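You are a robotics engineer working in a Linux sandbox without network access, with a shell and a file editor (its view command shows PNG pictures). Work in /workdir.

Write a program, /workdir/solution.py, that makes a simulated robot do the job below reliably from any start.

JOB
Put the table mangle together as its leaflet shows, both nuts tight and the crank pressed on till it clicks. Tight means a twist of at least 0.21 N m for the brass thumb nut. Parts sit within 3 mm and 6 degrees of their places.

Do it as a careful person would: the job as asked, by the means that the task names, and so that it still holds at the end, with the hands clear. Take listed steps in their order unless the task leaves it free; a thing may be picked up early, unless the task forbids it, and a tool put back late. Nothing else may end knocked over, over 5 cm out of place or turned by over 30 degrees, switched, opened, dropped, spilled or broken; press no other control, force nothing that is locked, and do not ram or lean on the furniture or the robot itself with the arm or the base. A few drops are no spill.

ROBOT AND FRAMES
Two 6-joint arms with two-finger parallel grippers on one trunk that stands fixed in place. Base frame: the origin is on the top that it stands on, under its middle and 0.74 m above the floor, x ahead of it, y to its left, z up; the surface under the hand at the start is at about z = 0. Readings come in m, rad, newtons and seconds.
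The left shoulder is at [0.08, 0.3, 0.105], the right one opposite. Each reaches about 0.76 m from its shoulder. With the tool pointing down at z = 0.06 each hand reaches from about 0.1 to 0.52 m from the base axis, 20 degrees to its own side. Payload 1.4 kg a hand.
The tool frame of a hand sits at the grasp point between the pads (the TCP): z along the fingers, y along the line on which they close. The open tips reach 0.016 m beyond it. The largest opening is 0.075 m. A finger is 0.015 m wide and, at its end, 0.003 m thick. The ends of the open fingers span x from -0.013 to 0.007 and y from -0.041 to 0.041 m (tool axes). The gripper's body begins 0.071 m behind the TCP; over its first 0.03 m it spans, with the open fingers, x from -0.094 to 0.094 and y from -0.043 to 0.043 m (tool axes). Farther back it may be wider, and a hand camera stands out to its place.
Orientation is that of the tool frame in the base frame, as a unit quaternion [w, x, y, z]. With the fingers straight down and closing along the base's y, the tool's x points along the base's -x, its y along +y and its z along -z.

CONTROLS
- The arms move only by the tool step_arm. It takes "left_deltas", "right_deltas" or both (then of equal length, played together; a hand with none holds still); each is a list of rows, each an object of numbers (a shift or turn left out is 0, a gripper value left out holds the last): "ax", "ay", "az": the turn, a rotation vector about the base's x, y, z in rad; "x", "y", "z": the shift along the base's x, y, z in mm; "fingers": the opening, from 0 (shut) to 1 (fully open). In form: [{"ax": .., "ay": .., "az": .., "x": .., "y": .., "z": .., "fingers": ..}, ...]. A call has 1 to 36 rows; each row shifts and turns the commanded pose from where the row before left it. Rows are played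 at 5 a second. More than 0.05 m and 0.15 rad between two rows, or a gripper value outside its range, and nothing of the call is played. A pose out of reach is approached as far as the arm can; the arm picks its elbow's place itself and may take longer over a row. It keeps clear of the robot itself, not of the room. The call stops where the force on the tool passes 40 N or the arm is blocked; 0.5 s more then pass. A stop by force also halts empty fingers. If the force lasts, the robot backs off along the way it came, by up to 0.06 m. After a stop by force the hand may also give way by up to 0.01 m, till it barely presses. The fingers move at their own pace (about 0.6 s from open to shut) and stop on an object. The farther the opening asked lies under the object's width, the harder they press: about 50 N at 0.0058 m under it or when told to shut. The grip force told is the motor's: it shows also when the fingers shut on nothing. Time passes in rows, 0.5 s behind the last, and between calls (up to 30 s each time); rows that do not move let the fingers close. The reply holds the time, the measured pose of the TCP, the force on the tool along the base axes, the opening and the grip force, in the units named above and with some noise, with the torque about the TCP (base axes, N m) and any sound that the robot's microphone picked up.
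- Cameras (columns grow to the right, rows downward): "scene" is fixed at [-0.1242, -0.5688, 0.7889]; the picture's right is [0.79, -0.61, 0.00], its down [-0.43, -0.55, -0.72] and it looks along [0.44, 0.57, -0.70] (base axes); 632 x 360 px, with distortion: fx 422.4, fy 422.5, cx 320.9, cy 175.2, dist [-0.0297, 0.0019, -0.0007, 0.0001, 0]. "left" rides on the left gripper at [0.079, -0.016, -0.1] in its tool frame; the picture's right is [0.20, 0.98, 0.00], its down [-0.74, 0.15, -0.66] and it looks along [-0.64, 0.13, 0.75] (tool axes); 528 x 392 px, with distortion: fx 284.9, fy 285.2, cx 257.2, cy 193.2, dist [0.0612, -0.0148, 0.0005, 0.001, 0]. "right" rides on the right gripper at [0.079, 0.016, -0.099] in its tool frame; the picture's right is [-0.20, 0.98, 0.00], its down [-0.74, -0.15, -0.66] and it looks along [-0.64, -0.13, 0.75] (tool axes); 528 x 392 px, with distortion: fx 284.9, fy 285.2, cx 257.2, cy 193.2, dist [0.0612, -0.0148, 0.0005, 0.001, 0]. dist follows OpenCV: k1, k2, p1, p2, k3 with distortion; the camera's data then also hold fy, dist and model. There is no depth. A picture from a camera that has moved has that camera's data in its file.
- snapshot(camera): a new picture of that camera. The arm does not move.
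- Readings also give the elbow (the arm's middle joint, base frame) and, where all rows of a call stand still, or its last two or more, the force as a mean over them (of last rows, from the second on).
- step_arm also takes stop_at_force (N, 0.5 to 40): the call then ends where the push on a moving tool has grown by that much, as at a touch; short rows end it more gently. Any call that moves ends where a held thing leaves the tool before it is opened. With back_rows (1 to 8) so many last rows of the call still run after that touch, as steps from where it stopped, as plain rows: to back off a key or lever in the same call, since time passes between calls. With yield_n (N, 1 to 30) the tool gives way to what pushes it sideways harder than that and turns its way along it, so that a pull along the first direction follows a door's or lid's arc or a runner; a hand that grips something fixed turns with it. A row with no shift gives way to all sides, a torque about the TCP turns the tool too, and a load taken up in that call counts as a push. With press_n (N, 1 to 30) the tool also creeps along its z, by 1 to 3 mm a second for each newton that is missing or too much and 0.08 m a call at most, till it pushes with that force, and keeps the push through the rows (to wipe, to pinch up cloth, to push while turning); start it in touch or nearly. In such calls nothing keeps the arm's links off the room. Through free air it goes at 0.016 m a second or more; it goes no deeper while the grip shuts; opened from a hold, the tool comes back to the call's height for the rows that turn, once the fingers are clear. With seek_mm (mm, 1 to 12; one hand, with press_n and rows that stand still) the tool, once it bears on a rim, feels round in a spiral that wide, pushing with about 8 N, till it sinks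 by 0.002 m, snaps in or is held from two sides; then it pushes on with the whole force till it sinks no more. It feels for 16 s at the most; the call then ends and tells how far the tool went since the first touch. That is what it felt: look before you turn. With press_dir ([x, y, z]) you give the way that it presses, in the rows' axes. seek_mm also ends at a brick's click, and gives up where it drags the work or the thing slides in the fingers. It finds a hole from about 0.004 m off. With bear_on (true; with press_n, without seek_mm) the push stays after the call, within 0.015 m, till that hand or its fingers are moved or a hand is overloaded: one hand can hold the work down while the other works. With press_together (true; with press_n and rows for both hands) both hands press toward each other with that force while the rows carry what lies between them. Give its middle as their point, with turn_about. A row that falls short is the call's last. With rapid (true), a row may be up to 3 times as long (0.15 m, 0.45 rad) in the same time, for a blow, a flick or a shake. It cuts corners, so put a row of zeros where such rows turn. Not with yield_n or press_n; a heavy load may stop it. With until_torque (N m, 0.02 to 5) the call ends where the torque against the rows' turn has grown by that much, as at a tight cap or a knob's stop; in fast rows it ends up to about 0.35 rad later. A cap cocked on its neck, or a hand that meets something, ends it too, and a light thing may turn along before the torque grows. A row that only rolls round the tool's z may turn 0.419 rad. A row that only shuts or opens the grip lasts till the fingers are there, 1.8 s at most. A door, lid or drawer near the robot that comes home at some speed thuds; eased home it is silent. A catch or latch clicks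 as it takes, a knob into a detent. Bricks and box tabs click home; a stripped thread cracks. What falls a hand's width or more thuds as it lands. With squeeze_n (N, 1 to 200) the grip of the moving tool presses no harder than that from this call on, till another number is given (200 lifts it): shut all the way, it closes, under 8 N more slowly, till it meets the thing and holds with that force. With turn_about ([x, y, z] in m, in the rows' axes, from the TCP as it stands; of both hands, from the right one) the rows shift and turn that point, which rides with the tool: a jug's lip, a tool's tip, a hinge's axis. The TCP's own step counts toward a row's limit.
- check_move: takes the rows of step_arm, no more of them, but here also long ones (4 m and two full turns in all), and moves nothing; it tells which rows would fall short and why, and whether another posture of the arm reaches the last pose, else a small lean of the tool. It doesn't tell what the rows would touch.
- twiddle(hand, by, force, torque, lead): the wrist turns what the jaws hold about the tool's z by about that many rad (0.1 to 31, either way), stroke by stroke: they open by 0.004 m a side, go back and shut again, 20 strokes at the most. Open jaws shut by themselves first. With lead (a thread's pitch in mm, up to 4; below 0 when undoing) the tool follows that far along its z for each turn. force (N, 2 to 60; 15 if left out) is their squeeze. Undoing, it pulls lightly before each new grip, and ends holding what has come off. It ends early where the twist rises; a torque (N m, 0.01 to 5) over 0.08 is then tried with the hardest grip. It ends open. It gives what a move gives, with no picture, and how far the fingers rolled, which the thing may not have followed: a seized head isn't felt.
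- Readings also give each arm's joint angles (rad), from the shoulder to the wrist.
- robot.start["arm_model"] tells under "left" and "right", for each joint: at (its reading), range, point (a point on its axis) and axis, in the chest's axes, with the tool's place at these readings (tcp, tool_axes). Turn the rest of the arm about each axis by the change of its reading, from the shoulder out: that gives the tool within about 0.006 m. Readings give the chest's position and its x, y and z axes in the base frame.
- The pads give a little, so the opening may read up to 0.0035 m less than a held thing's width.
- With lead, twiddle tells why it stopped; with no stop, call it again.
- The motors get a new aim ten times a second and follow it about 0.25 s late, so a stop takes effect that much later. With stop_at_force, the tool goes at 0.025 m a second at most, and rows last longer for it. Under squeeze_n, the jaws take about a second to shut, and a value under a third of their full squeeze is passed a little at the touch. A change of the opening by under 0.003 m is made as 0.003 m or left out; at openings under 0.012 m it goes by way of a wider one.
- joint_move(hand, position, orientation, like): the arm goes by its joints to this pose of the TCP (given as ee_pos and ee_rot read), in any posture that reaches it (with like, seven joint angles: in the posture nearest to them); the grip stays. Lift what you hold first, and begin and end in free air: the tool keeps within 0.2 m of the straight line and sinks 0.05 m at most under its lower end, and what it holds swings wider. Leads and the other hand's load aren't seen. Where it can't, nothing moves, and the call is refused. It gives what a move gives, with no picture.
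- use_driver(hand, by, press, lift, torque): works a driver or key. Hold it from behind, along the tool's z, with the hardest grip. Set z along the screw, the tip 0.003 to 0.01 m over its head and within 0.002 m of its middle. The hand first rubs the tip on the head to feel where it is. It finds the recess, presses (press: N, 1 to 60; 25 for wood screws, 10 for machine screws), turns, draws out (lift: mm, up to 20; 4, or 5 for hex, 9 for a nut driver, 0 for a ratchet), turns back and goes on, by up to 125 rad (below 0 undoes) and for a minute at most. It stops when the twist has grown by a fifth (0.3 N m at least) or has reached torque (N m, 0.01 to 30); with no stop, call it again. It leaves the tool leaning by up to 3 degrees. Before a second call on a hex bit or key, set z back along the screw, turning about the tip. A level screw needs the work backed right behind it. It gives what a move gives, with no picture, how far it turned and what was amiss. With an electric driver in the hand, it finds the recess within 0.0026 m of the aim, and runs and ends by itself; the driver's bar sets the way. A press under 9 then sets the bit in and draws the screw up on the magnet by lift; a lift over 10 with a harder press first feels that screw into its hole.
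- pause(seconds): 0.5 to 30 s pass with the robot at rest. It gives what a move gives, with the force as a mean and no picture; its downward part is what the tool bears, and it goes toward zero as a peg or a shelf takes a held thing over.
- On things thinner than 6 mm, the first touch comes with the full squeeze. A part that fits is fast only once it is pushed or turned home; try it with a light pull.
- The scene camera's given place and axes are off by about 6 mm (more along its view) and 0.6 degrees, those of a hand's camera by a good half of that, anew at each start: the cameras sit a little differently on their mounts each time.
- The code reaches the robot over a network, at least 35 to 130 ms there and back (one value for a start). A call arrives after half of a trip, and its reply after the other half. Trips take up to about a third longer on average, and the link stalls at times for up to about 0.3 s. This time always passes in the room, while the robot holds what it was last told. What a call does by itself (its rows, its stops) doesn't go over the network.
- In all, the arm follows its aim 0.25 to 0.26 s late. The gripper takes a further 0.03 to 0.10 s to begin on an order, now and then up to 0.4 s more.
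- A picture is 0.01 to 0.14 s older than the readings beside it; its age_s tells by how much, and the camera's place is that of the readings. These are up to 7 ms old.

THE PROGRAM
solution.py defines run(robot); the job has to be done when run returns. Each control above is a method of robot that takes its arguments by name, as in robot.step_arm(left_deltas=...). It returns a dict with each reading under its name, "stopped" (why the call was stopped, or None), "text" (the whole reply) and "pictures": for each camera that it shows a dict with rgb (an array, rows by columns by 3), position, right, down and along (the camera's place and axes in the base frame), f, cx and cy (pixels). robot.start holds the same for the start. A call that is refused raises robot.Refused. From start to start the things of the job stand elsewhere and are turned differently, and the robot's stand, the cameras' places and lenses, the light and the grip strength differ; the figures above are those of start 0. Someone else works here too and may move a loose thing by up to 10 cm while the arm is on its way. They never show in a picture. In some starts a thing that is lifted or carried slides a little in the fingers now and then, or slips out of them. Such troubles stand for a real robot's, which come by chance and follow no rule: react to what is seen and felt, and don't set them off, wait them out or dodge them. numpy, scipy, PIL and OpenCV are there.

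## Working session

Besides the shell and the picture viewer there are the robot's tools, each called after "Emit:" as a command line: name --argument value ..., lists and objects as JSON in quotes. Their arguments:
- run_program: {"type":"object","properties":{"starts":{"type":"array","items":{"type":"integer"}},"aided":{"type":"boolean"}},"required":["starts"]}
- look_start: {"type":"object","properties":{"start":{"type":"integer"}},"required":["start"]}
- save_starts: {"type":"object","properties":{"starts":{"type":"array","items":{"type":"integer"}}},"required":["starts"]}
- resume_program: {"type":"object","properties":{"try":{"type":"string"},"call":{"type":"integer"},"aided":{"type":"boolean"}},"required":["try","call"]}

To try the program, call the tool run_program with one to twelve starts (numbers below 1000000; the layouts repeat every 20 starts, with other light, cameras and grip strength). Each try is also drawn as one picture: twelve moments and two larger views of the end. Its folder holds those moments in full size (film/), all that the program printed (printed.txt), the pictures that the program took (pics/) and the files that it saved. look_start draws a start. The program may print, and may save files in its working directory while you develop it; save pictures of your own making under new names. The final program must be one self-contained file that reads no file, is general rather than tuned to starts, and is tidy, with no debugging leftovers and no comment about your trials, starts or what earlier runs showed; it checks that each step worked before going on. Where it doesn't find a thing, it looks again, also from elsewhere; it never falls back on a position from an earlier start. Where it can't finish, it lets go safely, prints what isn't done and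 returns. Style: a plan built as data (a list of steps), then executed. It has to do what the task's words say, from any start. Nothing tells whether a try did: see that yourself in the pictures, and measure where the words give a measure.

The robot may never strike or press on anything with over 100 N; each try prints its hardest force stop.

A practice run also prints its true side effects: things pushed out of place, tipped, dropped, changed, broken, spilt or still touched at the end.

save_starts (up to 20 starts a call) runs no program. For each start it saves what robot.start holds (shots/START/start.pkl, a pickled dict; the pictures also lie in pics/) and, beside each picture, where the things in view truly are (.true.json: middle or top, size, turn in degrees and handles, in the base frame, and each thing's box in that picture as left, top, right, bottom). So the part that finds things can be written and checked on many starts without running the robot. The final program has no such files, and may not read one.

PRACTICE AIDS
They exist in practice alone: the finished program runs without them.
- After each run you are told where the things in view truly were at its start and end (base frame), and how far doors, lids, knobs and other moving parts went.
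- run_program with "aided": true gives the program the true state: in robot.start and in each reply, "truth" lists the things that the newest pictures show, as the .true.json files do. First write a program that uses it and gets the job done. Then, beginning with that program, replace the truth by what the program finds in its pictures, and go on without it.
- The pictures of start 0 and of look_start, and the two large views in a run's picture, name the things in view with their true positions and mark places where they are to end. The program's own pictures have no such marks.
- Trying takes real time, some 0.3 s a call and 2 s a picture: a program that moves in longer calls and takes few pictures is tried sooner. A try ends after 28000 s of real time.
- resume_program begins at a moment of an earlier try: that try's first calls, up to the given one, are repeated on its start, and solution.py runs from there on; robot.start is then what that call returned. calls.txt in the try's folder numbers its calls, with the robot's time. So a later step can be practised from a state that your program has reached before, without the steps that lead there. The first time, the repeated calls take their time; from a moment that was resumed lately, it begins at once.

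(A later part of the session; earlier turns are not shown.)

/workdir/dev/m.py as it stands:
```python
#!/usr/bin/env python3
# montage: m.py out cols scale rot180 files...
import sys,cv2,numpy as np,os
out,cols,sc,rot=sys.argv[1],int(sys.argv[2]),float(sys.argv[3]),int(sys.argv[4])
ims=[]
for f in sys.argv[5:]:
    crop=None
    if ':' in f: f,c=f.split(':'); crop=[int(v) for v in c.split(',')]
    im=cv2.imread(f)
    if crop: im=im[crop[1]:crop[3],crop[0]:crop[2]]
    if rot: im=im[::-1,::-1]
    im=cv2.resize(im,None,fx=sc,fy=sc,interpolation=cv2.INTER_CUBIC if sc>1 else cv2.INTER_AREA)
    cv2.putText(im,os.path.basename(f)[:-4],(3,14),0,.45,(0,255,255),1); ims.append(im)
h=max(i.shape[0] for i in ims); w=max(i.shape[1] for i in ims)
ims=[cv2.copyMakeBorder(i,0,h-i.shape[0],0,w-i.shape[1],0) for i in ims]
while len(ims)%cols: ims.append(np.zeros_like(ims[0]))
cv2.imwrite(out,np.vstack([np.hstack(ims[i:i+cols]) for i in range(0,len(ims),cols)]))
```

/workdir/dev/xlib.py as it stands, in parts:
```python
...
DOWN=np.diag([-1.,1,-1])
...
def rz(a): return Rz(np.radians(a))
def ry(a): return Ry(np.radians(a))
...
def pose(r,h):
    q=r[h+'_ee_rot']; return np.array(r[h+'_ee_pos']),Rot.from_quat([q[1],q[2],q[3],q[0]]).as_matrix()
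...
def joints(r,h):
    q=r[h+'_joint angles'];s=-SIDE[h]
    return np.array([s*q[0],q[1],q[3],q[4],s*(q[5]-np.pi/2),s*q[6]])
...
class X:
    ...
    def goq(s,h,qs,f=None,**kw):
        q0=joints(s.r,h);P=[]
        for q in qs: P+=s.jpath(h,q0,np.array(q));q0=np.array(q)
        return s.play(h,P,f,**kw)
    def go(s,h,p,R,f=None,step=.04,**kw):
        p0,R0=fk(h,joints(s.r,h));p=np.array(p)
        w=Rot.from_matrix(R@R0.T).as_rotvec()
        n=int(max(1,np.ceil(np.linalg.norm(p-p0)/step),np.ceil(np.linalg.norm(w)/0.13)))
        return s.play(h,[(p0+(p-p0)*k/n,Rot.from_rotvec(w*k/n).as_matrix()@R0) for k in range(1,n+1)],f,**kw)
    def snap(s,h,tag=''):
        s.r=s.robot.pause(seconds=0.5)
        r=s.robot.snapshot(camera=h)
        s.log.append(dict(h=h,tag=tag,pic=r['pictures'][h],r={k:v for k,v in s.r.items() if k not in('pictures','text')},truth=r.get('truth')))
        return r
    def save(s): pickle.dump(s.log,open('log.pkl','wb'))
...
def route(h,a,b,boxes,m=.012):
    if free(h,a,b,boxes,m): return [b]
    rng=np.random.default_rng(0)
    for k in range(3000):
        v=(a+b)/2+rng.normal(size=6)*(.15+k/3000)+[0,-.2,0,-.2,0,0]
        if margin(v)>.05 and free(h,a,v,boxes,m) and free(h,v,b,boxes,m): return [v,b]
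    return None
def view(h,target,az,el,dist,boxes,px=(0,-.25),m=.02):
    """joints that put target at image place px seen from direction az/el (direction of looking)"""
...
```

Emit:
run_program --starts '[0]'

```text
start 0: the program ran to its end; ended at 63 s after 45 calls; force stops 0; side effects: none; picture: runs/004_start0/film.png
truly, at the start (base frame, m): mangle frame middle [0.441, 0.012, 0.091], turned -87.0 degrees; bronze bearing middle [0.236, -0.321, 0.016], turned -101.0 degrees; pressure block middle [0.295, -0.297, 0.023], turned -82.0 degrees; coil spring middle [0.349, -0.29, 0.017], turned -82.0 degrees; bronze bearing middle [0.223, -0.271, 0.016], turned 109.0 degrees; pressure block middle [0.305, -0.368, 0.023], turned -82.0 degrees; coil spring middle [0.358, -0.361, 0.017], turned -82.0 degrees; wooden roller middle [0.212, -0.027, 0.032], turned 7.0 degrees; rubber roller middle [0.289, -0.029, 0.032], turned 7.0 degrees; feed board middle [0.326, 0.315, 0.015], turned -2.0 degrees; feed board middle [0.323, 0.235, 0.015], turned -2.0 degrees; top beam middle [0.33, 0.407, 0.02], turned -2.0 degrees; brass thumb nut middle [0.4, -0.283, 0.012], turned -82.0 degrees; brass thumb nut middle [0.41, -0.354, 0.012], turned -82.0 degrees; mangle crank middle [0.473, -0.309, 0.015], turned 7.0 degrees; small parts tray middle [0.364, -0.324, 0.006], turned -82.0 degrees
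truly, at the end (base frame, m): mangle frame middle [0.441, 0.012, 0.091], turned -87.0 degrees; bronze bearing middle [0.236, -0.321, 0.016], turned -101.0 degrees; pressure block middle [0.295, -0.297, 0.023], turned -82.0 degrees; coil spring middle [0.349, -0.29, 0.017], turned -82.0 degrees; bronze bearing middle [0.223, -0.271, 0.016], turned 109.0 degrees; pressure block middle [0.305, -0.368, 0.023], turned -82.0 degrees; coil spring middle [0.358, -0.361, 0.017], turned -82.0 degrees; wooden roller middle [0.212, -0.027, 0.032], turned 7.0 degrees; rubber roller middle [0.289, -0.029, 0.032], turned 7.0 degrees; feed board middle [0.326, 0.315, 0.015], turned -2.0 degrees; feed board middle [0.323, 0.235, 0.015], turned -2.0 degrees; top beam middle [0.33, 0.407, 0.02], turned -2.0 degrees; brass thumb nut middle [0.4, -0.283, 0.012], turned -82.0 degrees; brass thumb nut middle [0.41, -0.354, 0.012], turned -82.0 degrees; mangle crank middle [0.473, -0.309, 0.015], turned 7.0 degrees; mangle leaflet middle [0.612, 0.472, 0.133], turned -88.0 degrees
1.428, 1.567, 0.007]
[0.3975, -0.2965, 0.1219] [0.007, 0.452, 0.0, 1.285, 1.428, 1.567, 0.007]
[0.3975, -0.2965, 0.1219] [0.007, 0.452, 0.0, 1.285, 1.428, 1.567, 0.007]
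[0.3975, -0.2965, 0.1219] [0.007, 0.452, 0.0, 1.285, 1.428, 1.567, 0.007]
[ 0.3972 -0.2967  0.1218] [0.3964 0.2965 0.1163] [0.3969, 0.2961, 0.1168]
no view C 90 45 0.33
right go [ 0.3742 -0.0802  0.2229] err mm [ 0.  -0.1  0.1] deg [ 0.6  0.2 -0.4] None [1.1, 0.9, 0.6] 6.7
0 C 60 50 0.33
right go [ 0.3386 -0.0376  0.223 ] err mm [ 0.1 -0.6  1.3] deg [-0.5 -0.2  1.1] None [-2.0, -1.2, -1.8] 10.8
1 C 20 50 0.33
right go [ 0.4251 -0.0275  0.2526] err mm [-0.6  0.1 -3.3] deg [ 0.4 -0.  -0.2] None [-5.8, -1.4, -3.6] 15.3
2 C 45 85 0.33
right go [0.3124 0.0049 0.1719] err mm [ 0.5 -1.   0.6] deg [ 0.1  0.6 -0.6] None [2.2, 3.0, 1.9] 19.6
3 C 0 35 0.3
right go [ 0.4517 -0.1656  0.1452] err mm [-0.2 -0.9  5.2] deg [ 0.2 -0.5 -0.2] None [4.7, 0.3, 2.7] 25.1
4 PR 90 15 0.2
right go [ 0.4356 -0.1733  0.1295] err mm [-0.1  0.5 -2.2] deg [ 0.1 -0.8  0.1] None [-5.2, 2.3, 0.8] 29.7
5 PR 60 25 0.2
right go [ 0.45   -0.1688  0.1404] err mm [-0.5  1.3  0.9] deg [ 0.3 -0.4 -0.5] None [-2.4, 1.1, 0.4] 33.5
6 PR 90 50 0.2
no view PR 45 85 0.22
no view PR 10 30 0.2
no view PR -25 40 0.2
no view PR 120 35 0.2
no view PL 70 40 0.2
no view PL 90 60 0.2
no view PL 45 30 0.2
no view peg 45 50 0.18
no view peg 5 40 0.16
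right go [ 0.363  -0.3     0.2562] err mm [ 1.3 -0.6 -2.7] deg [ 0.6  0.  -1.2] None [3.2, -0.1, 4.9] 38.5
no view C -90 45 0.33
left go [0.3603 0.0914 0.2222] err mm [ 0.4  2.5 -0.4] deg [-0.2 -0.1  0.5] None [-2.8, 3.4, -4.2] 41.7
7 C -50 50 0.33
left go [0.3835 0.0612 0.2417] err mm [-0.1 -0.9 -0.8] deg [ 0.4 -0.5 -0.8] None [-3.7, 0.3, -2.3] 47.5
8 C -20 70 0.33
no view PL -90 15 0.2
no view PL -45 85 0.2
no view PL -10 25 0.2
no view PR -80 40 0.2
no view PR -50 30 0.2
no view peg -30 45 0.18
left go [0.363  0.3    0.2562] err mm [ 3.3 -2.4  0.8] deg [-1.2  0.   0.4] None [-1.5, -0.8, -2.0] 51.3
no view L 0 35 0.19
no view L 0 35 0.19
left go [0.5598 0.5248 0.1948] err mm [-3.8  1.1  3.6] deg [ 0.2 -0.2  0. ] None [-2.1, -1.1, -0.7] 53.5
9 L 0 35 0.19
left go [0.5617 0.371  0.1974] err mm [ 0.8  1.1 -2.3] deg [ 0.2  0.3 -0.4] None [3.3, 0.9, 0.9] 56.0
10 L 0 35 0.19
left go [0.5779 0.3583 0.2552] err mm [-1.1  0.1 -9.9] deg [-0.2  1.3  0.9] None [-0.8, 0.2, -2.0] 58.7
11 L 0 35 0.2
left go [0.5768 0.517  0.2536] err mm [-0.3 -0.5  5.2] deg [ 0.3 -1.1 -0.3] None [7.3, 2.2, 3.5] 61.4
12 L 0 35 0.2
```

```bash
cd /workdir; cat > dev/lm.py <<'E'
# lm.py log.pkl out cols scale idx...  (rotated 180)
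import sys,cv2,numpy as np,pickle
L=pickle.load(open(sys.argv[1],'rb'));out,cols,sc=sys.argv[2],int(sys.argv[3]),float(sys.argv[4])
ims=[]
for a in sys.argv[5:]:
    crop=None
    if ':' in a: a,c=a.split(':');crop=[int(v) for v in c.split(',')]
    e=L[int(a)];im=e['pic']['rgb'][::-1,::-1,::-1]
    if crop: im=im[crop[1]:crop[3],crop[0]:crop[2]]
    im=cv2.resize(im,None,fx=sc,fy=sc,interpolation=cv2.INTER_CUBIC if sc>1 else cv2.INTER_AREA)
    cv2.putText(im,f"{a} {e.get('tag','')}",(3,14),0,.45,(0,255,255),1); ims.append(im)
h=max(i.shape[0] for i in ims); w=max(i.shape[1] for i in ims)
ims=[cv2.copyMakeBorder(i,0,h-i.shape[0],0,w-i.shape[1],0) for i in ims]
while len(ims)%cols: ims.append(np.zeros_like(ims[0]))
cv2.imwrite(out,np.vstack([np.hstack(ims[i:i+cols]) for i in range(0,len(ims),cols)]))
E
python3 dev/lm.py runs/004_start0/log.pkl v/a.png 2 1.3 0 1 2 3; python3 dev/lm.py runs/004_start0/log.pkl v/b.png 2 1.3 4 5 6 7;python3 dev/lm.py runs/004_start0/log.pkl v/c.png 2 1.3 9 10 11 12
```

```text
(no output)
```

View /workdir/v/a.png

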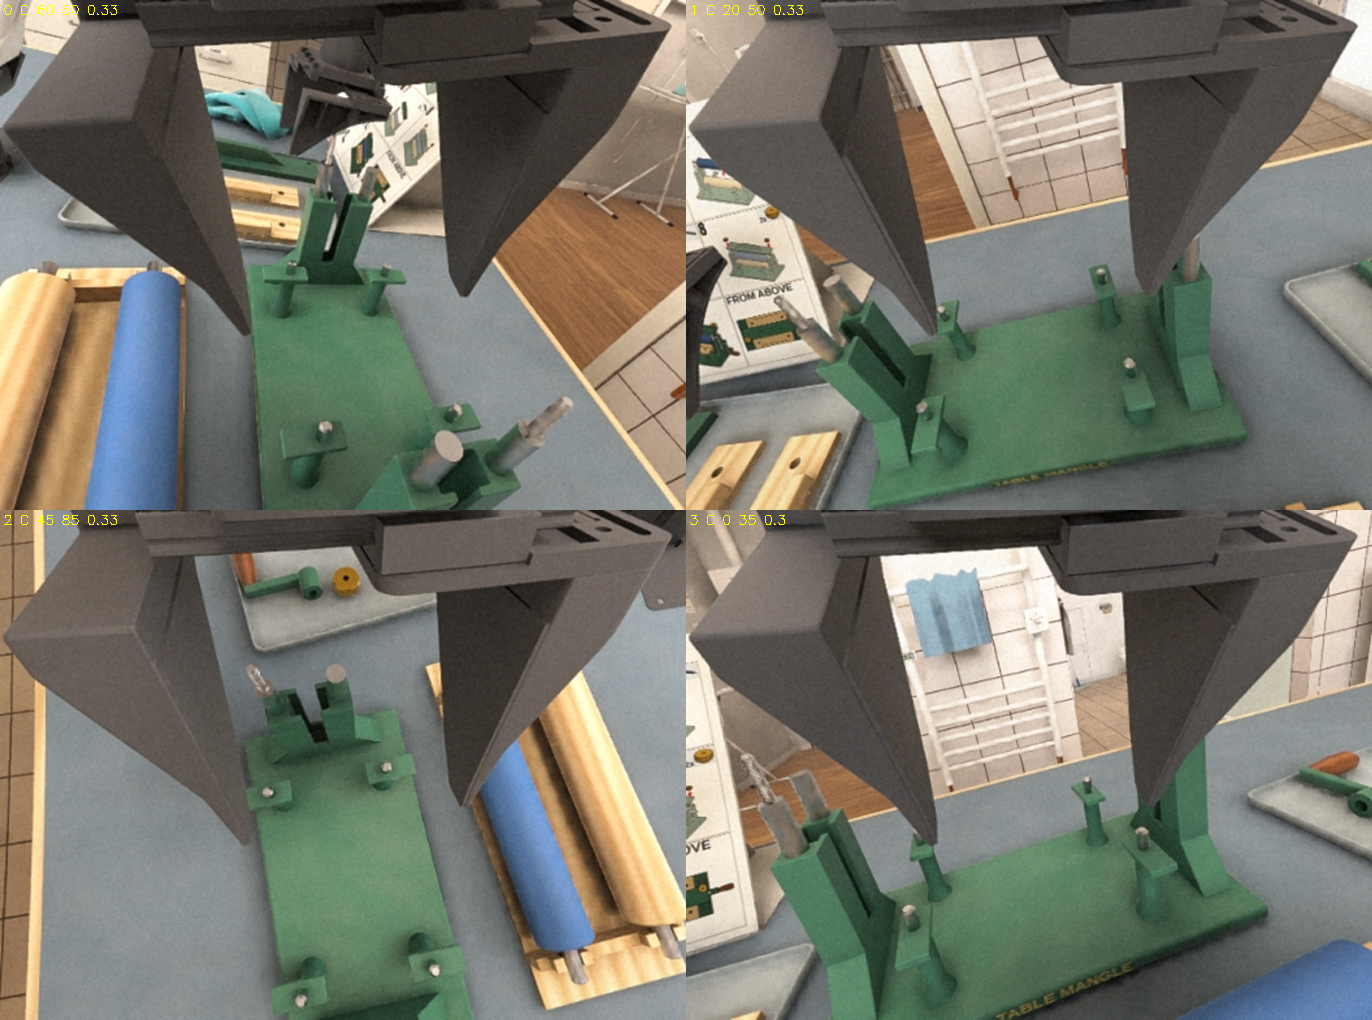

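View /workdir/v/b.png

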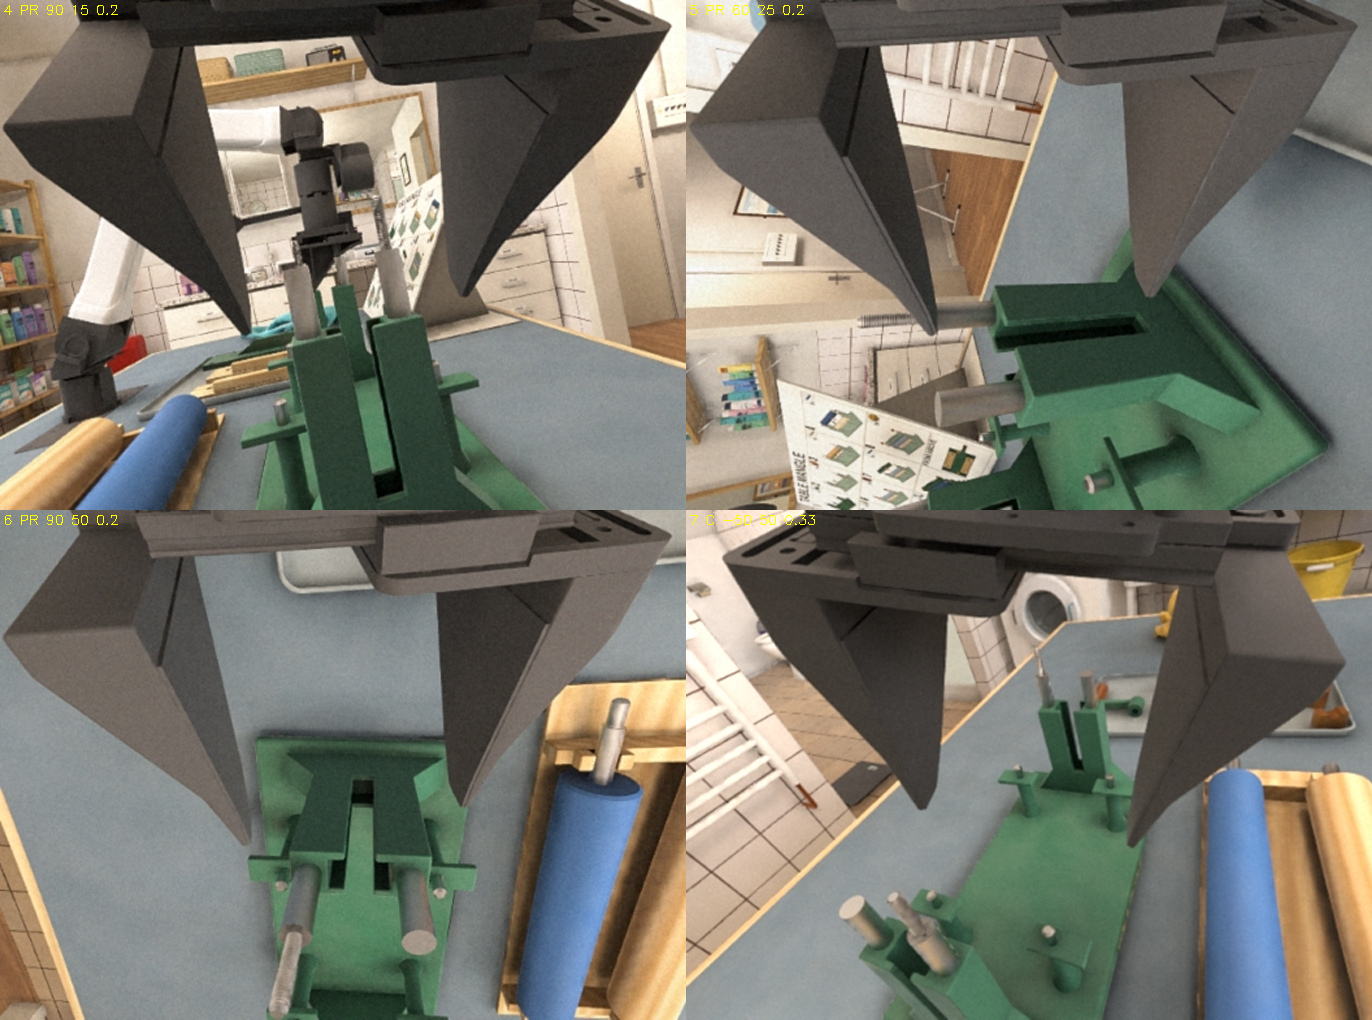

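View /workdir/v/c.png

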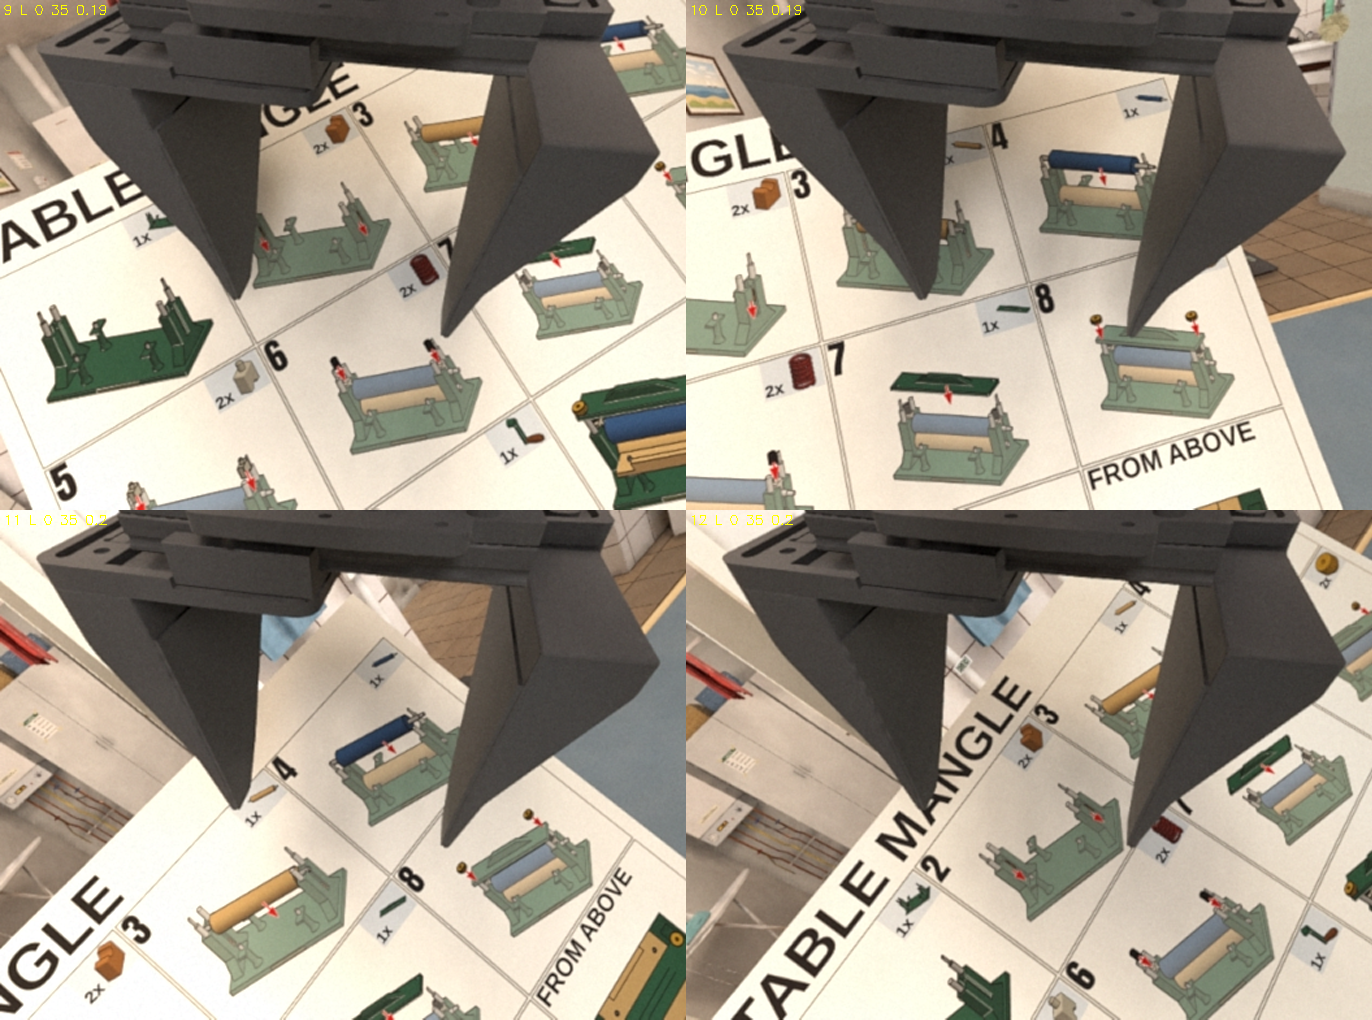

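```bash
cd /workdir; cat > dev/ba0.py <<'E'
import sys;sys.path.insert(0,'dev')
from xlib import *
from scipy.optimize import least_squares
L=pickle.load(open('runs/004_start0/log.pkl','rb'))
O={0:dict(FL=(291,265),BL=(386,267),FR=(325,427),BR=(455,410),pR=(447,445),sR=(567,402),pL=(370,168)),
1:dict(FL=(923,407),BL=(944,313),BR=(1101,272),FR=(1130,362),sL=(779,299),pL=(832,282)),
2:dict(BR=(267,792),FR=(386,767),BL=(301,1000),FL=(434,969),pR=(336,673),sR=(252,668)),
3:dict(FL=(909,912),BR=(1088,780),FR=(1143,831),sL=(746,757),pL=(800,775)),
6:dict(BR=(282,886),FR=(440,892),pR=(419,941),sR=(279,1010)),
7:dict(FL=(1049,931),BL=(933,896),BR=(1018,768),FR=(1110,778),pL=(852,907),sL=(893,897),sR=(1038,648),pR=(1087,674)),
4:dict(pR=(297,264),sR=(377,197),FR=(281,401)),5:dict(pR=(938,407),sR=(859,322),FR=(1089,484))}
def px(p): return np.array([527-((p[0]%686+.5)/1.3-.5),391-((p[1]%510+.5)/1.3-.5)])
def proj(pic,c,C,P):
    K=np.array([[pic['f'],0,pic['cx']],[0,pic['fy'],pic['cy']],[0,0,1]])
    return cv2.projectPoints((np.atleast_2d(P)-c)@C,np.zeros(3),np.zeros(3),K,pic['dist'])[0][:,0]
def cam(pic): return np.array(pic['position']),np.array([pic['right'],pic['down'],pic['along']]).T
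F=np.array([.441,.012,0]);Rf=rz(3)
def res(v):
    a,b,c,d,e,f=v[:6];M=dict(FL=(-a,b,c),FR=(-a,-b,c),BL=(a,b,c),BR=(a,-b,c),pR=(-d,-e,f),pL=(d,e,f),sR=(d,-e,.182),sL=(-d,e,.182));r=[]
    for k,(i,o) in enumerate(O.items()):
        u=v[6+6*k:12+6*k];c0,C0=cam(L[i]['pic']);c1=c0+u[:3];C1=Rot.from_rotvec(u[3:]).as_matrix()@C0
        for n,p in o.items(): r+=list(proj(L[i]['pic'],c1,C1,F+Rf@M[n])[0]-px(p))
        r+=list(u[:3]/.008)+list(u[3:]/.05)
    return np.array(r)
s=least_squares(res,np.r_[.055,.07,.06,.02,.12,.15,np.zeros(6*len(O))],loss='soft_l1')
print(s.x[:6],np.abs(s.fun).mean())
out={}
for k,i in enumerate(O):
    u=s.x[6+6*k:12+6*k];h=L[i]['h'];p,R=pose(L[i]['r'],h);c0,C0=cam(L[i]['pic']);D=Rot.from_rotvec(u[3:]).as_matrix()
    out[i]=(c0+u[:3],D@C0)
    print(i,h,'cam',np.round(u[:3]*1e3,1),'tcp',np.round((c0+u[:3]+D@(p-c0)-p)*1e3,1),'rot',np.round(np.degrees(u[3:]),1),'in tool',np.round(np.degrees(u[3:]@R),1),joints(L[i]['r'],h).round(2),(R.T@(c0-p)).round(4))
pickle.dump(out,open('dev/cams004.pkl','wb'))
E
python3 dev/ba0.py
```

```text
[0.0485 0.0758 0.0763 0.0224 0.1265 0.1555] 0.31821663838805225
0 right cam [-2.4  0.9 -3.3] tcp [-1.7  0.1 -4. ] rot [ 0.1  1.3 -1.5] in tool [-1.1  0.3  1.6] [ 0.74  0.31  1.09  1.42  0.1  -0.89] [ 0.0798  0.0159 -0.0988]
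1 right cam [-2.8  1.  -5.2] tcp [-1.6 -1.4 -4.4] rot [ 0.  -0.5 -1.4] in tool [ 0.4 -0.8  1.2] [ 0.66  0.39  0.96  1.48 -0.1   0.48] [ 0.0788  0.0156 -0.0992]
2 right cam [ 6.7 -3.9 -4.9] tcp [ 2.  -5.6 -4.7] rot [-0.8  1.9 -1.4] in tool [ 1.1 -0.9  2.1] [ 0.4   0.39  1.05  1.36 -0.44  1.96] [ 0.0782  0.0166 -0.0993]
3 right cam [ 1.2  0.8 -7.4] tcp [ 1.7 -1.9 -5.8] rot [-0.5 -0.7 -1.2] in tool [ 0.9 -0.9  0.7] [0.92 0.21 1.43 1.09 0.31 0.88] [ 0.0788  0.0154 -0.0992]
6 right cam [ 5.6  0.4 -0.9] tcp [ 3.7 -1.9 -2.2] rot [-1.1  1.6 -1.1] in tool [-0.1 -1.1  1.9] [-0.09  0.7   1.38  1.36 -1.15  0.95] [ 0.0785  0.0168 -0.0999]
7 left cam [-10.6   2.6  -0.1] tcp [-6.3  5.8 -0.1] rot [-1.2  1.7  4.7] in tool [ 1.3  0.5 -5. ] [-0.75  0.29  1.12  1.44 -0.15  0.69] [ 0.0792 -0.0167 -0.1003]
4 right cam [-1.6 -2.3 -3.6] tcp [-3.  -2.2 -0.3] rot [1.5 0.2 0.6] in tool [-0.5 -1.5 -0.4] [ 0.09  0.53  1.14  1.47 -0.85 -1.56] [ 0.0797  0.0161 -0.0995]
5 right cam [2.6 1.  5.5] tcp [ 3.4 -2.   2.3] rot [-0.7  1.6 -1.6] in tool [ 0.7 -1.1  2. ] [-0.08  0.66  1.4   1.22 -1.22 -0.07] [ 0.0786  0.016  -0.0999]
```

```bash
cd /workdir
cat > dev/e3.py <<'E'
def run(robot):
    x=X(robot);h='right'
    def st(rows,**k):
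        x.r=robot.step_arm(right_deltas=rows,**k);return x.r
    def show(t): print(t,x.r['right_ee_pos'],joints(x.r,h).round(3),x.r['right_ft_force'],x.r['right_wrist_torque'],x.r['clock'])
    show('s')
    for ax in 'xz':
        for d in (1,-1):
            for i in range(10): st([{ax:d*1.0}]);show(f'{ax}{d}')
    for d in (1,-1):
        for i in range(6): st([{'az':d*.01}]);show(f'az{d}')
    for i in range(3): x.r=robot.pause(seconds=2);show('p')
    x.go(h,[.33,-.3,.1],ry(-10)@DOWN)
    for f in (1,.8,.6,.4,.2,0.):
        x.r=robot.step_arm(right_deltas=[{'fingers':f}],left_deltas=[{'fingers':f}]);x.snap('right',f'f{f}');x.snap('left',f'f{f}');print(f,x.r['right_finger_gap'],x.r['left_finger_gap'],x.r['right_grip_force'])
    x.r=robot.step_arm(right_deltas=[{'fingers':1}],left_deltas=[{'fingers':1}])
    F=np.array([.441,.012,0]);Rf=rz(3)
    boxes=[(F+Rf@[0,s*.125,.091],Rf,np.array([.035,.015,.091])) for s in(-1,1)]+[(F+[0,0,.04],Rf,np.array([.075,.145,.04])),
      (np.array([.25,-.023,.03]),rz(7),np.array([.07,.16,.03])),(np.array([.36,-.32,.02]),rz(8),np.array([.16,.09,.023])),(np.array([.33,.32,.02]),rz(0),np.array([.16,.13,.017])),
      (np.array([.61,.47,.12]),ry(20),np.array([.02,.2,.14])),(np.array([.35,-.57,.05]),rz(0),np.array([.12,.12,.06])),(np.array([0,0,.4]),rz(0),np.array([.06,.06,.4]))]
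    def tour(h,V):
        for tag,t,az,el,d in V:
            for dd in np.arange(d,d+.12,.015):
                q=view(h,t,az,el,dd,boxes,px=(0,-.1),m=.016)
                if q is not None: break
            if q is None: print('no view',tag,az,el,d);continue
            r=route(h,joints(x.r,h),q,boxes,.01)
            if r is None: print('no route',tag);continue
            x.goq(h,r);x.snap(h,f'{tag} {az} {el} {dd:.2f}');print(len(x.log)-1,x.log[-1]['tag'])
    tour('right',[('br',[.236,-.31,.015],0,60,.17),('br',[.236,-.31,.015],80,45,.17),('pb',[.3,-.33,.02],80,40,.17),('pb',[.33,-.33,.02],0,70,.17),('nut',[.42,-.31,.015],0,40,.17),('cr',[.47,-.31,.015],0,70,.17),
      ('cr',[.47,-.31,.015],-70,40,.17),('cr',[.47,-.31,.015],70,40,.17),('sh',[.30,-.17,.03],20,50,.17),('sh',[.30,-.17,.03],80,35,.17),('rol',[.25,-.03,.03],30,70,.32)])
    x.goq('right',route('right',joints(x.r,'right'),np.array([0,0,1.3,1.4,0,0]),boxes))
    tour('left',[('t',[.33,.33,.015],0,70,.3),('t',[.33,.33,.015],-80,50,.3),('t',[.33,.33,.015],80,50,.3),('t',[.23,.28,.015],0,40,.17),('t',[.21,.40,.015],0,45,.17),('t',[.43,.38,.015],30,60,.17),('t',[.33,.28,.015],-80,35,.17),('sh',[.24,.11,.03],-30,50,.17),
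       ('L',[.575,.38,.05],0,50,.17),('L',[.575,.47,.05],0,50,.17),('L',[.575,.57,.05],10,50,.17)])
    x.save()
E
cat dev/xlib.py dev/e3.py > solution.py
```

```text
(no output)
```

Emit:
run_program --starts '[0]'

```text
start 0: the program ran to its end; ended at 161 s after 154 calls; force stops 0; side effects: none; picture: runs/005_start0/film.png
truly, at the start (base frame, m): mangle frame middle [0.441, 0.012, 0.091], turned -87.0 degrees; bronze bearing middle [0.236, -0.321, 0.016], turned -101.0 degrees; pressure block middle [0.295, -0.297, 0.023], turned -82.0 degrees; coil spring middle [0.349, -0.29, 0.017], turned -82.0 degrees; bronze bearing middle [0.223, -0.271, 0.016], turned 109.0 degrees; pressure block middle [0.305, -0.368, 0.023], turned -82.0 degrees; coil spring middle [0.358, -0.361, 0.017], turned -82.0 degrees; wooden roller middle [0.212, -0.027, 0.032], turned 7.0 degrees; rubber roller middle [0.289, -0.029, 0.032], turned 7.0 degrees; feed board middle [0.326, 0.315, 0.015], turned -2.0 degrees; feed board middle [0.323, 0.235, 0.015], turned -2.0 degrees; top beam middle [0.33, 0.407, 0.02], turned -2.0 degrees; brass thumb nut middle [0.4, -0.283, 0.012], turned -82.0 degrees; brass thumb nut middle [0.41, -0.354, 0.012], turned -82.0 degrees; mangle crank middle [0.473, -0.309, 0.015], turned 7.0 degrees; small parts tray middle [0.364, -0.324, 0.006], turned -82.0 degrees
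truly, at the end (base frame, m): mangle frame middle [0.441, 0.012, 0.091], turned -87.0 degrees; bronze bearing middle [0.236, -0.321, 0.016], turned -101.0 degrees; pressure block middle [0.295, -0.297, 0.023], turned -82.0 degrees; coil spring middle [0.349, -0.29, 0.017], turned -82.0 degrees; bronze bearing middle [0.223, -0.271, 0.016], turned 109.0 degrees; pressure block middle [0.305, -0.368, 0.023], turned -82.0 degrees; coil spring middle [0.358, -0.361, 0.017], turned -82.0 degrees; wooden roller middle [0.212, -0.027, 0.032], turned 7.0 degrees; rubber roller middle [0.289, -0.029, 0.032], turned 7.0 degrees; feed board middle [0.326, 0.315, 0.015], turned -2.0 degrees; feed board middle [0.323, 0.235, 0.015], turned -2.0 degrees; top beam middle [0.33, 0.407, 0.02], turned -2.0 degrees; brass thumb nut middle [0.4, -0.283, 0.012], turned -82.0 degrees; brass thumb nut middle [0.41, -0.354, 0.012], turned -82.0 degrees; mangle crank middle [0.473, -0.309, 0.015], turned 7.0 degrees; mangle leaflet middle [0.613, 0.473, 0.133], turned -88.0 degrees
r mm [-1.9  3.4 -1.2] deg [0.1 0.1 0.5] None [-4.2, 1.5, -1.8] 76.5
14 pb 80 40 0.21
right go [ 0.3132 -0.3302  0.0912] err mm [ 1.1 -2.3  1.8] deg [ 0.2 -0.5 -0.2] None [1.7, -1.1, 0.3] 81.0
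15 pb 0 70 0.20
right go [ 0.3584 -0.3101  0.0779] err mm [-0.8 -1.8  0.2] deg [-0.4  0.9  0. ] None [2.5, 0.2, 1.2] 83.5
16 nut 0 40 0.21
right go [ 0.4442 -0.3026  0.0989] err mm [-0.5  1.4 -0.4] deg [ 0.9 -0.8 -0.7] None [-4.0, -1.3, -0.9] 87.3
17 cr 0 70 0.21
right go [ 0.4264 -0.1988  0.1257] err mm [ 1.3 -1.4 -1.5] deg [0.1 0.1 0.9] None [4.0, 0.6, 1.3] 93.9
18 cr -70 40 0.29
right go [ 0.4492 -0.368   0.0779] err mm [-1.   1.7  3.6] deg [-0.5 -0.2 -0.1] None [1.2, 1.0, -0.4] 100.0
19 cr 70 40 0.21
right go [ 0.2534 -0.1876  0.1026] err mm [ 1.   1.1 -1.5] deg [0.4 0.5 0.3] None [2.1, -0.5, -0.4] 103.4
20 sh 20 50 0.21
right go [ 0.2903 -0.2237  0.0787] err mm [-0.7 -1.4 -0.3] deg [-0.2 -0.  -0.5] None [-1.0, 0.2, -1.3] 106.9
21 sh 80 35 0.20
right go [ 0.2002 -0.0672  0.2125] err mm [-0.  -0.5 -1.5] deg [-0.5 -1.   0.4] None [0.9, -0.5, -0.8] 111.6
22 rol 30 70 0.32
right go [ 0.363  -0.3     0.2562] err mm [-1.4  1.4  2. ] deg [ 0.5  0.8 -0.5] None [0.4, 0.3, 0.4] 115.1
left go [0.2698 0.3379 0.1759] err mm [ 0.3 -0.2 -1. ] deg [ 0.2  0.2 -0.5] None [2.5, 2.7, 1.9] 118.5
23 t 0 70 0.30
left go [0.312  0.4327 0.1518] err mm [-1.1 -0.9  0.4] deg [0.2 0.6 0.8] None [-2.5, -0.8, -2.4] 125.1
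24 t -80 50 0.30
left go [0.3123 0.2272 0.1518] err mm [0.6 1.5 0.1] deg [-0.4 -0.1 -0.4] None [1.0, 1.2, 1.1] 131.2
25 t 80 50 0.30
left go [0.1686 0.2808 0.0769] err mm [ 8.1 -6.2 13.5] deg [-0.6  1.7  7.1] None [0.7, 0.0, 0.1] 135.2
26 t 0 40 0.21
left go [0.1649 0.3992 0.0714] err mm [  11.8 -124.4   18.9] deg [-8.4 -3.8 14.9] None [1.4, -0.1, 0.3] 137.2
27 t 0 45 0.20
left go [0.4052 0.3649 0.0812] err mm [-0.1 -2.6 -0.4] deg [-0.2 -0.5 -0.1] None [-6.2, -1.5, -2.4] 140.5
28 t 30 60 0.20
left go [0.319  0.3456 0.0713] err mm [-0.2  3.   0.4] deg [0.4 0.5 0.3] None [1.8, 0.4, 1.1] 145.2
29 t -80 35 0.21
left go [0.1973 0.1354 0.1016] err mm [ 0.  -1.2  1.9] deg [-0.  -0.6 -0.3] None [0.8, 0.2, -0.9] 148.6
30 sh -30 50 0.21
left go [0.5286 0.388  0.1048] err mm [ 0.2 -0.6 -3. ] deg [ 1.  -0.  -0.5] None [-2.4, -3.0, 0.1] 155.0
31 L 0 50 0.20
left go [0.5286 0.478  0.1048] err mm [2.2 0.6 1.4] deg [-0.8  0.4  0.2] None [-6.5, -6.0, -0.9] 157.3
32 L 0 50 0.20
left go [0.5271 0.5696 0.1041] err mm [-2.6 -2.3  0.9] deg [ 0.4 -0.1 -0.3] None [4.2, 5.8, 0.8] 159.6
33 L 10 50 0.20
```

```bash
cd /workdir; grep -v "right go\|left go" runs/005_start0/printed.txt
```

```text
s [0.3974, -0.2968, 0.1219] [ 0.007  0.452  1.285  1.428 -0.004  0.007] [0.5, 1.0, 0.5] [0.0, 0.02, 0.01] 0.0
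x1 [0.3975, -0.2967, 0.1219] [ 0.007  0.452  1.285  1.428 -0.004  0.007] [-2.2, 0.0, -0.7] [-0.01, 0.01, -0.03] 0.8
x1 [0.3983, -0.2964, 0.1221] [ 0.007  0.454  1.279  1.428 -0.004  0.007] [-1.5, 0.0, -0.8] [0.01, -0.03, 0.0] 1.5
x1 [0.3994, -0.2966, 0.1217] [ 0.007  0.459  1.276  1.428 -0.004  0.007] [-1.5, -0.4, -1.3] [0.03, 0.01, 0.03] 2.3
x1 [0.4014, -0.296, 0.1214] [ 0.009  0.464  1.267  1.429 -0.005  0.007] [-5.2, 0.3, -1.2] [0.0, -0.02, 0.01] 3.1
x1 [0.4022, -0.2972, 0.1222] [ 0.005  0.469  1.258  1.433 -0.004  0.005] [-2.2, 0.1, -0.9] [-0.01, -0.01, -0.01] 3.9
x1 [0.4031, -0.297, 0.1219] [ 0.005  0.473  1.255  1.433 -0.004  0.005] [-2.2, -0.8, 0.1] [0.01, -0.02, -0.05] 4.6
x1 [0.4045, -0.2966, 0.1217] [ 0.007  0.478  1.246  1.435 -0.004  0.005] [-5.3, 0.6, -1.6] [0.01, -0.01, -0.01] 5.4
x1 [0.4048, -0.297, 0.1226] [ 0.007  0.48   1.239  1.44  -0.004  0.005] [-2.5, 0.0, -0.2] [0.02, -0.02, -0.02] 6.2
x1 [0.4055, -0.2965, 0.1228] [ 0.007  0.485  1.232  1.443 -0.004  0.005] [-4.4, 0.0, -1.4] [-0.03, -0.02, 0.02] 6.9
x1 [0.4071, -0.2966, 0.1224] [ 0.007  0.492  1.222  1.447 -0.004  0.005] [-7.1, 0.3, -2.7] [-0.01, -0.05, -0.01] 7.7
x-1 [0.4071, -0.2963, 0.122] [ 0.007  0.492  1.225  1.445 -0.004  0.005] [1.9, 0.5, 0.6] [0.0, -0.01, 0.0] 8.4
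x-1 [0.4054, -0.296, 0.121] [ 0.009  0.49   1.232  1.445 -0.005  0.007] [2.3, 0.3, 1.0] [-0.02, 0.05, 0.05] 9.2
x-1 [0.4044, -0.2962, 0.1208] [ 0.009  0.489  1.237  1.443 -0.005  0.005] [3.9, 0.0, 0.9] [-0.01, -0.01, -0.01] 10.0
x-1 [0.4042, -0.2961, 0.1207] [ 0.009  0.489  1.237  1.445 -0.005  0.007] [1.7, -0.6, 1.2] [-0.01, 0.01, 0.01] 10.8
x-1 [0.4027, -0.296, 0.1206] [ 0.009  0.483  1.246  1.442 -0.005  0.007] [2.5, -0.5, 1.2] [0.01, 0.04, 0.0] 11.5
x-1 [0.4011, -0.2963, 0.1205] [ 0.009  0.475  1.258  1.438 -0.005  0.005] [1.4, -0.6, 1.7] [0.01, 0.04, -0.01] 12.3
x-1 [0.4008, -0.296, 0.1212] [ 0.009  0.473  1.258  1.44  -0.005  0.007] [6.6, -0.2, 2.4] [0.0, -0.03, 0.0] 13.0
x-1 [0.401, -0.2963, 0.121] [ 0.009  0.473  1.258  1.44  -0.005  0.007] [1.4, -0.1, 0.1] [-0.01, -0.01, -0.01] 13.8
x-1 [0.3993, -0.2962, 0.1208] [ 0.009  0.468  1.267  1.436 -0.005  0.007] [1.7, -0.2, 0.4] [-0.02, -0.02, 0.01] 14.6
x-1 [0.3974, -0.2969, 0.1209] [ 0.005  0.459  1.279  1.431 -0.004  0.005] [6.9, -1.1, 2.7] [-0.01, 0.01, -0.02] 15.3
z1 [0.397, -0.2966, 0.1208] [ 0.007  0.459  1.279  1.435 -0.004  0.005] [0.0, 0.1, 0.3] [0.01, 0.0, 0.0] 16.1
z1 [0.3969, -0.2966, 0.1211] [ 0.007  0.459  1.279  1.435 -0.004  0.005] [0.8, 0.3, 0.1] [0.05, 0.01, 0.05] 16.9
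z1 [0.3971, -0.2966, 0.1217] [ 0.007  0.459  1.278  1.436 -0.004  0.005] [-3.2, 0.3, -1.4] [0.03, -0.06, 0.0] 17.7
z1 [0.397, -0.2963, 0.1224] [ 0.007  0.459  1.274  1.438 -0.004  0.007] [0.3, 0.4, -1.1] [0.04, 0.0, 0.03] 18.4
z1 [0.3976, -0.2967, 0.1251] [ 0.007  0.459  1.262  1.447 -0.004  0.005] [-1.1, 0.3, -0.6] [-0.01, -0.04, 0.0] 19.2
z1 [0.3976, -0.2966, 0.126] [ 0.007  0.459  1.26   1.45  -0.004  0.007] [-0.8, 0.2, -1.2] [0.04, -0.04, 0.0] 19.9
z1 [0.3976, -0.2966, 0.126] [ 0.007  0.459  1.26   1.45  -0.004  0.005] [-0.9, 0.6, -1.1] [0.01, -0.06, 0.0] 20.7
z1 [0.398, -0.2964, 0.1268] [ 0.007  0.459  1.255  1.452 -0.005  0.007] [-0.9, 1.1, -1.4] [0.0, 0.0, -0.02] 21.5
z1 [0.3973, -0.2966, 0.1288] [ 0.007  0.459  1.25   1.459 -0.004  0.005] [0.6, -0.2, -0.8] [0.02, -0.05, 0.01] 22.3
z1 [0.3977, -0.2964, 0.1295] [ 0.007  0.459  1.244  1.463 -0.004  0.005] [-0.2, -0.4, -0.4] [0.04, -0.08, 0.01] 23.0
z-1 [0.3982, -0.2966, 0.1295] [ 0.007  0.459  1.246  1.461 -0.004  0.005] [4.4, 0.3, 1.2] [0.01, 0.0, 0.0] 23.8
z-1 [0.3976, -0.2963, 0.129] [ 0.007  0.457  1.25   1.459 -0.005  0.007] [7.7, -0.3, 1.9] [0.0, 0.04, -0.01] 24.6
z-1 [0.397, -0.2965, 0.1285] [ 0.007  0.457  1.251  1.461 -0.005  0.007] [0.6, 0.3, 0.3] [0.02, 0.02, 0.01] 25.3
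z-1 [0.3975, -0.2969, 0.1281] [ 0.007  0.457  1.253  1.457 -0.004  0.005] [2.7, 0.0, 1.2] [0.0, 0.03, -0.02] 26.1
z-1 [0.3977, -0.2971, 0.1266] [ 0.007  0.459  1.258  1.452 -0.004  0.005] [1.0, 0.7, 0.9] [-0.02, 0.02, -0.02] 26.9
z-1 [0.3973, -0.2965, 0.1256] [ 0.007  0.457  1.262  1.449 -0.004  0.005] [1.9, -0.1, 0.8] [0.03, 0.01, 0.03] 27.6
z-1 [0.397, -0.2963, 0.1239] [ 0.007  0.457  1.271  1.443 -0.005  0.007] [2.4, 0.1, 0.1] [-0.01, 0.02, -0.04] 28.4
z-1 [0.3972, -0.2959, 0.1234] [ 0.009  0.457  1.272  1.442 -0.005  0.007] [2.0, -0.2, 0.5] [0.01, 0.03, 0.0] 29.2
z-1 [0.3977, -0.2958, 0.122] [ 0.009  0.457  1.276  1.435 -0.005  0.007] [1.7, 0.3, 0.6] [-0.01, 0.03, -0.01] 29.9
z-1 [0.3973, -0.2962, 0.1216] [ 0.009  0.457  1.279  1.433 -0.005  0.007] [1.9, 0.5, 0.1] [-0.01, 0.01, 0.02] 30.7
az1 [0.3972, -0.2961, 0.1217] [ 0.01   0.457  1.279  1.433 -0.002  0.003] [1.5, -0.3, 0.7] [0.0, 0.01, 0.03] 31.6
az1 [0.3972, -0.2958, 0.1212] [ 0.01   0.456  1.285  1.429 -0.004 -0.005] [4.5, -0.7, 2.7] [0.01, 0.02, -0.03] 32.4
az1 [0.3968, -0.2972, 0.1211] [ 0.01   0.454  1.286  1.429 -0.002 -0.016] [5.9, 0.8, 1.9] [-0.01, 0.03, -0.04] 33.1
az1 [0.3965, -0.2959, 0.1208] [ 0.012  0.456  1.286  1.431 -0.005 -0.023] [-3.0, 0.1, -0.8] [0.02, -0.01, 0.03] 33.9
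az1 [0.3966, -0.2967, 0.1209] [ 0.014  0.456  1.286  1.431 -0.002 -0.033] [0.5, -0.4, -0.7] [0.01, -0.01, -0.01] 34.7
az1 [0.3967, -0.2966, 0.1211] [ 0.014  0.454  1.286  1.429 -0.005 -0.045] [6.0, -0.5, 2.0] [0.05, 0.03, 0.05] 35.5
az-1 [0.3966, -0.2968, 0.121] [ 0.014  0.456  1.286  1.429 -0.002 -0.035] [1.1, -0.2, 0.6] [0.04, 0.04, 0.06] 36.3
az-1 [0.3978, -0.2974, 0.1209] [ 0.01   0.454  1.286  1.424 -0.005 -0.031] [6.4, -0.2, 2.9] [-0.04, 0.06, 0.06] 37.1
az-1 [0.3974, -0.2972, 0.1208] [ 0.01   0.456  1.286  1.428 -0.004 -0.028] [-3.0, 0.0, -0.4] [-0.01, -0.04, 0.03] 37.8
az-1 [0.398, -0.2965, 0.1214] [ 0.01   0.454  1.283  1.426 -0.004 -0.016] [4.0, -0.3, 1.3] [-0.03, 0.01, -0.01] 38.6
az-1 [0.3979, -0.2962, 0.1212] [ 0.01   0.456  1.283  1.428 -0.004 -0.002] [-0.3, 0.7, 0.1] [-0.02, 0.01, 0.04] 39.4
az-1 [0.398, -0.2965, 0.1214] [ 0.009  0.454  1.283  1.426 -0.004  0.003] [5.0, 0.3, 1.6] [-0.04, 0.03, 0.06] 40.1
p [0.3977, -0.2962, 0.1213] [ 0.009  0.454  1.285  1.428 -0.004  0.002] [1.8, -0.1, 0.7] [-0.02, -0.01, 0.0] 42.7
p [0.3977, -0.2962, 0.1212] [ 0.009  0.454  1.285  1.428 -0.004  0.002] [1.9, -0.5, 0.5] [-0.04, 0.01, 0.02] 45.3
p [0.3976, -0.2962, 0.1212] [ 0.009  0.454  1.285  1.428 -0.004  0.002] [1.5, 0.1, 0.4] [0.0, -0.01, 0.01] 47.8
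1 0.075 0.075 0.0
0.8 0.0601 0.0601 0.2
0.6 0.0449 0.0449 0.2
0.4 0.03 0.03 0.1
0.2 0.015 0.015 0.1
0.0 0.0 0.0 38.6
12 br 0 60 0.20
13 br 80 45 0.21
14 pb 80 40 0.21
15 pb 0 70 0.20
16 nut 0 40 0.21
17 cr 0 70 0.21
18 cr -70 40 0.29
19 cr 70 40 0.21
20 sh 20 50 0.21
21 sh 80 35 0.20
22 rol 30 70 0.32
23 t 0 70 0.30
24 t -80 50 0.30
25 t 80 50 0.30
26 t 0 40 0.21
27 t 0 45 0.20
28 t 30 60 0.20
29 t -80 35 0.21
30 sh -30 50 0.21
31 L 0 50 0.20
32 L 0 50 0.20
33 L 10 50 0.20
```

```bash
cd /workdir; L=runs/005_start0/log.pkl; C=150,110,390,350; python3 dev/lm.py $L v/a.png 4 1.45 12:$C 13:$C 14:$C 15:$C 16:$C 17:$C 18:$C 19:$C 20:$C 21:$C 30:$C 28:$C; python3 dev/lm.py $L v/b.png 3 .9 22 23 24 25 26 29;  python3 dev/lm.py $L v/c.png 2 2 31:100,130,450,340 32:100,130,450,340
```

```text
(no output)
```

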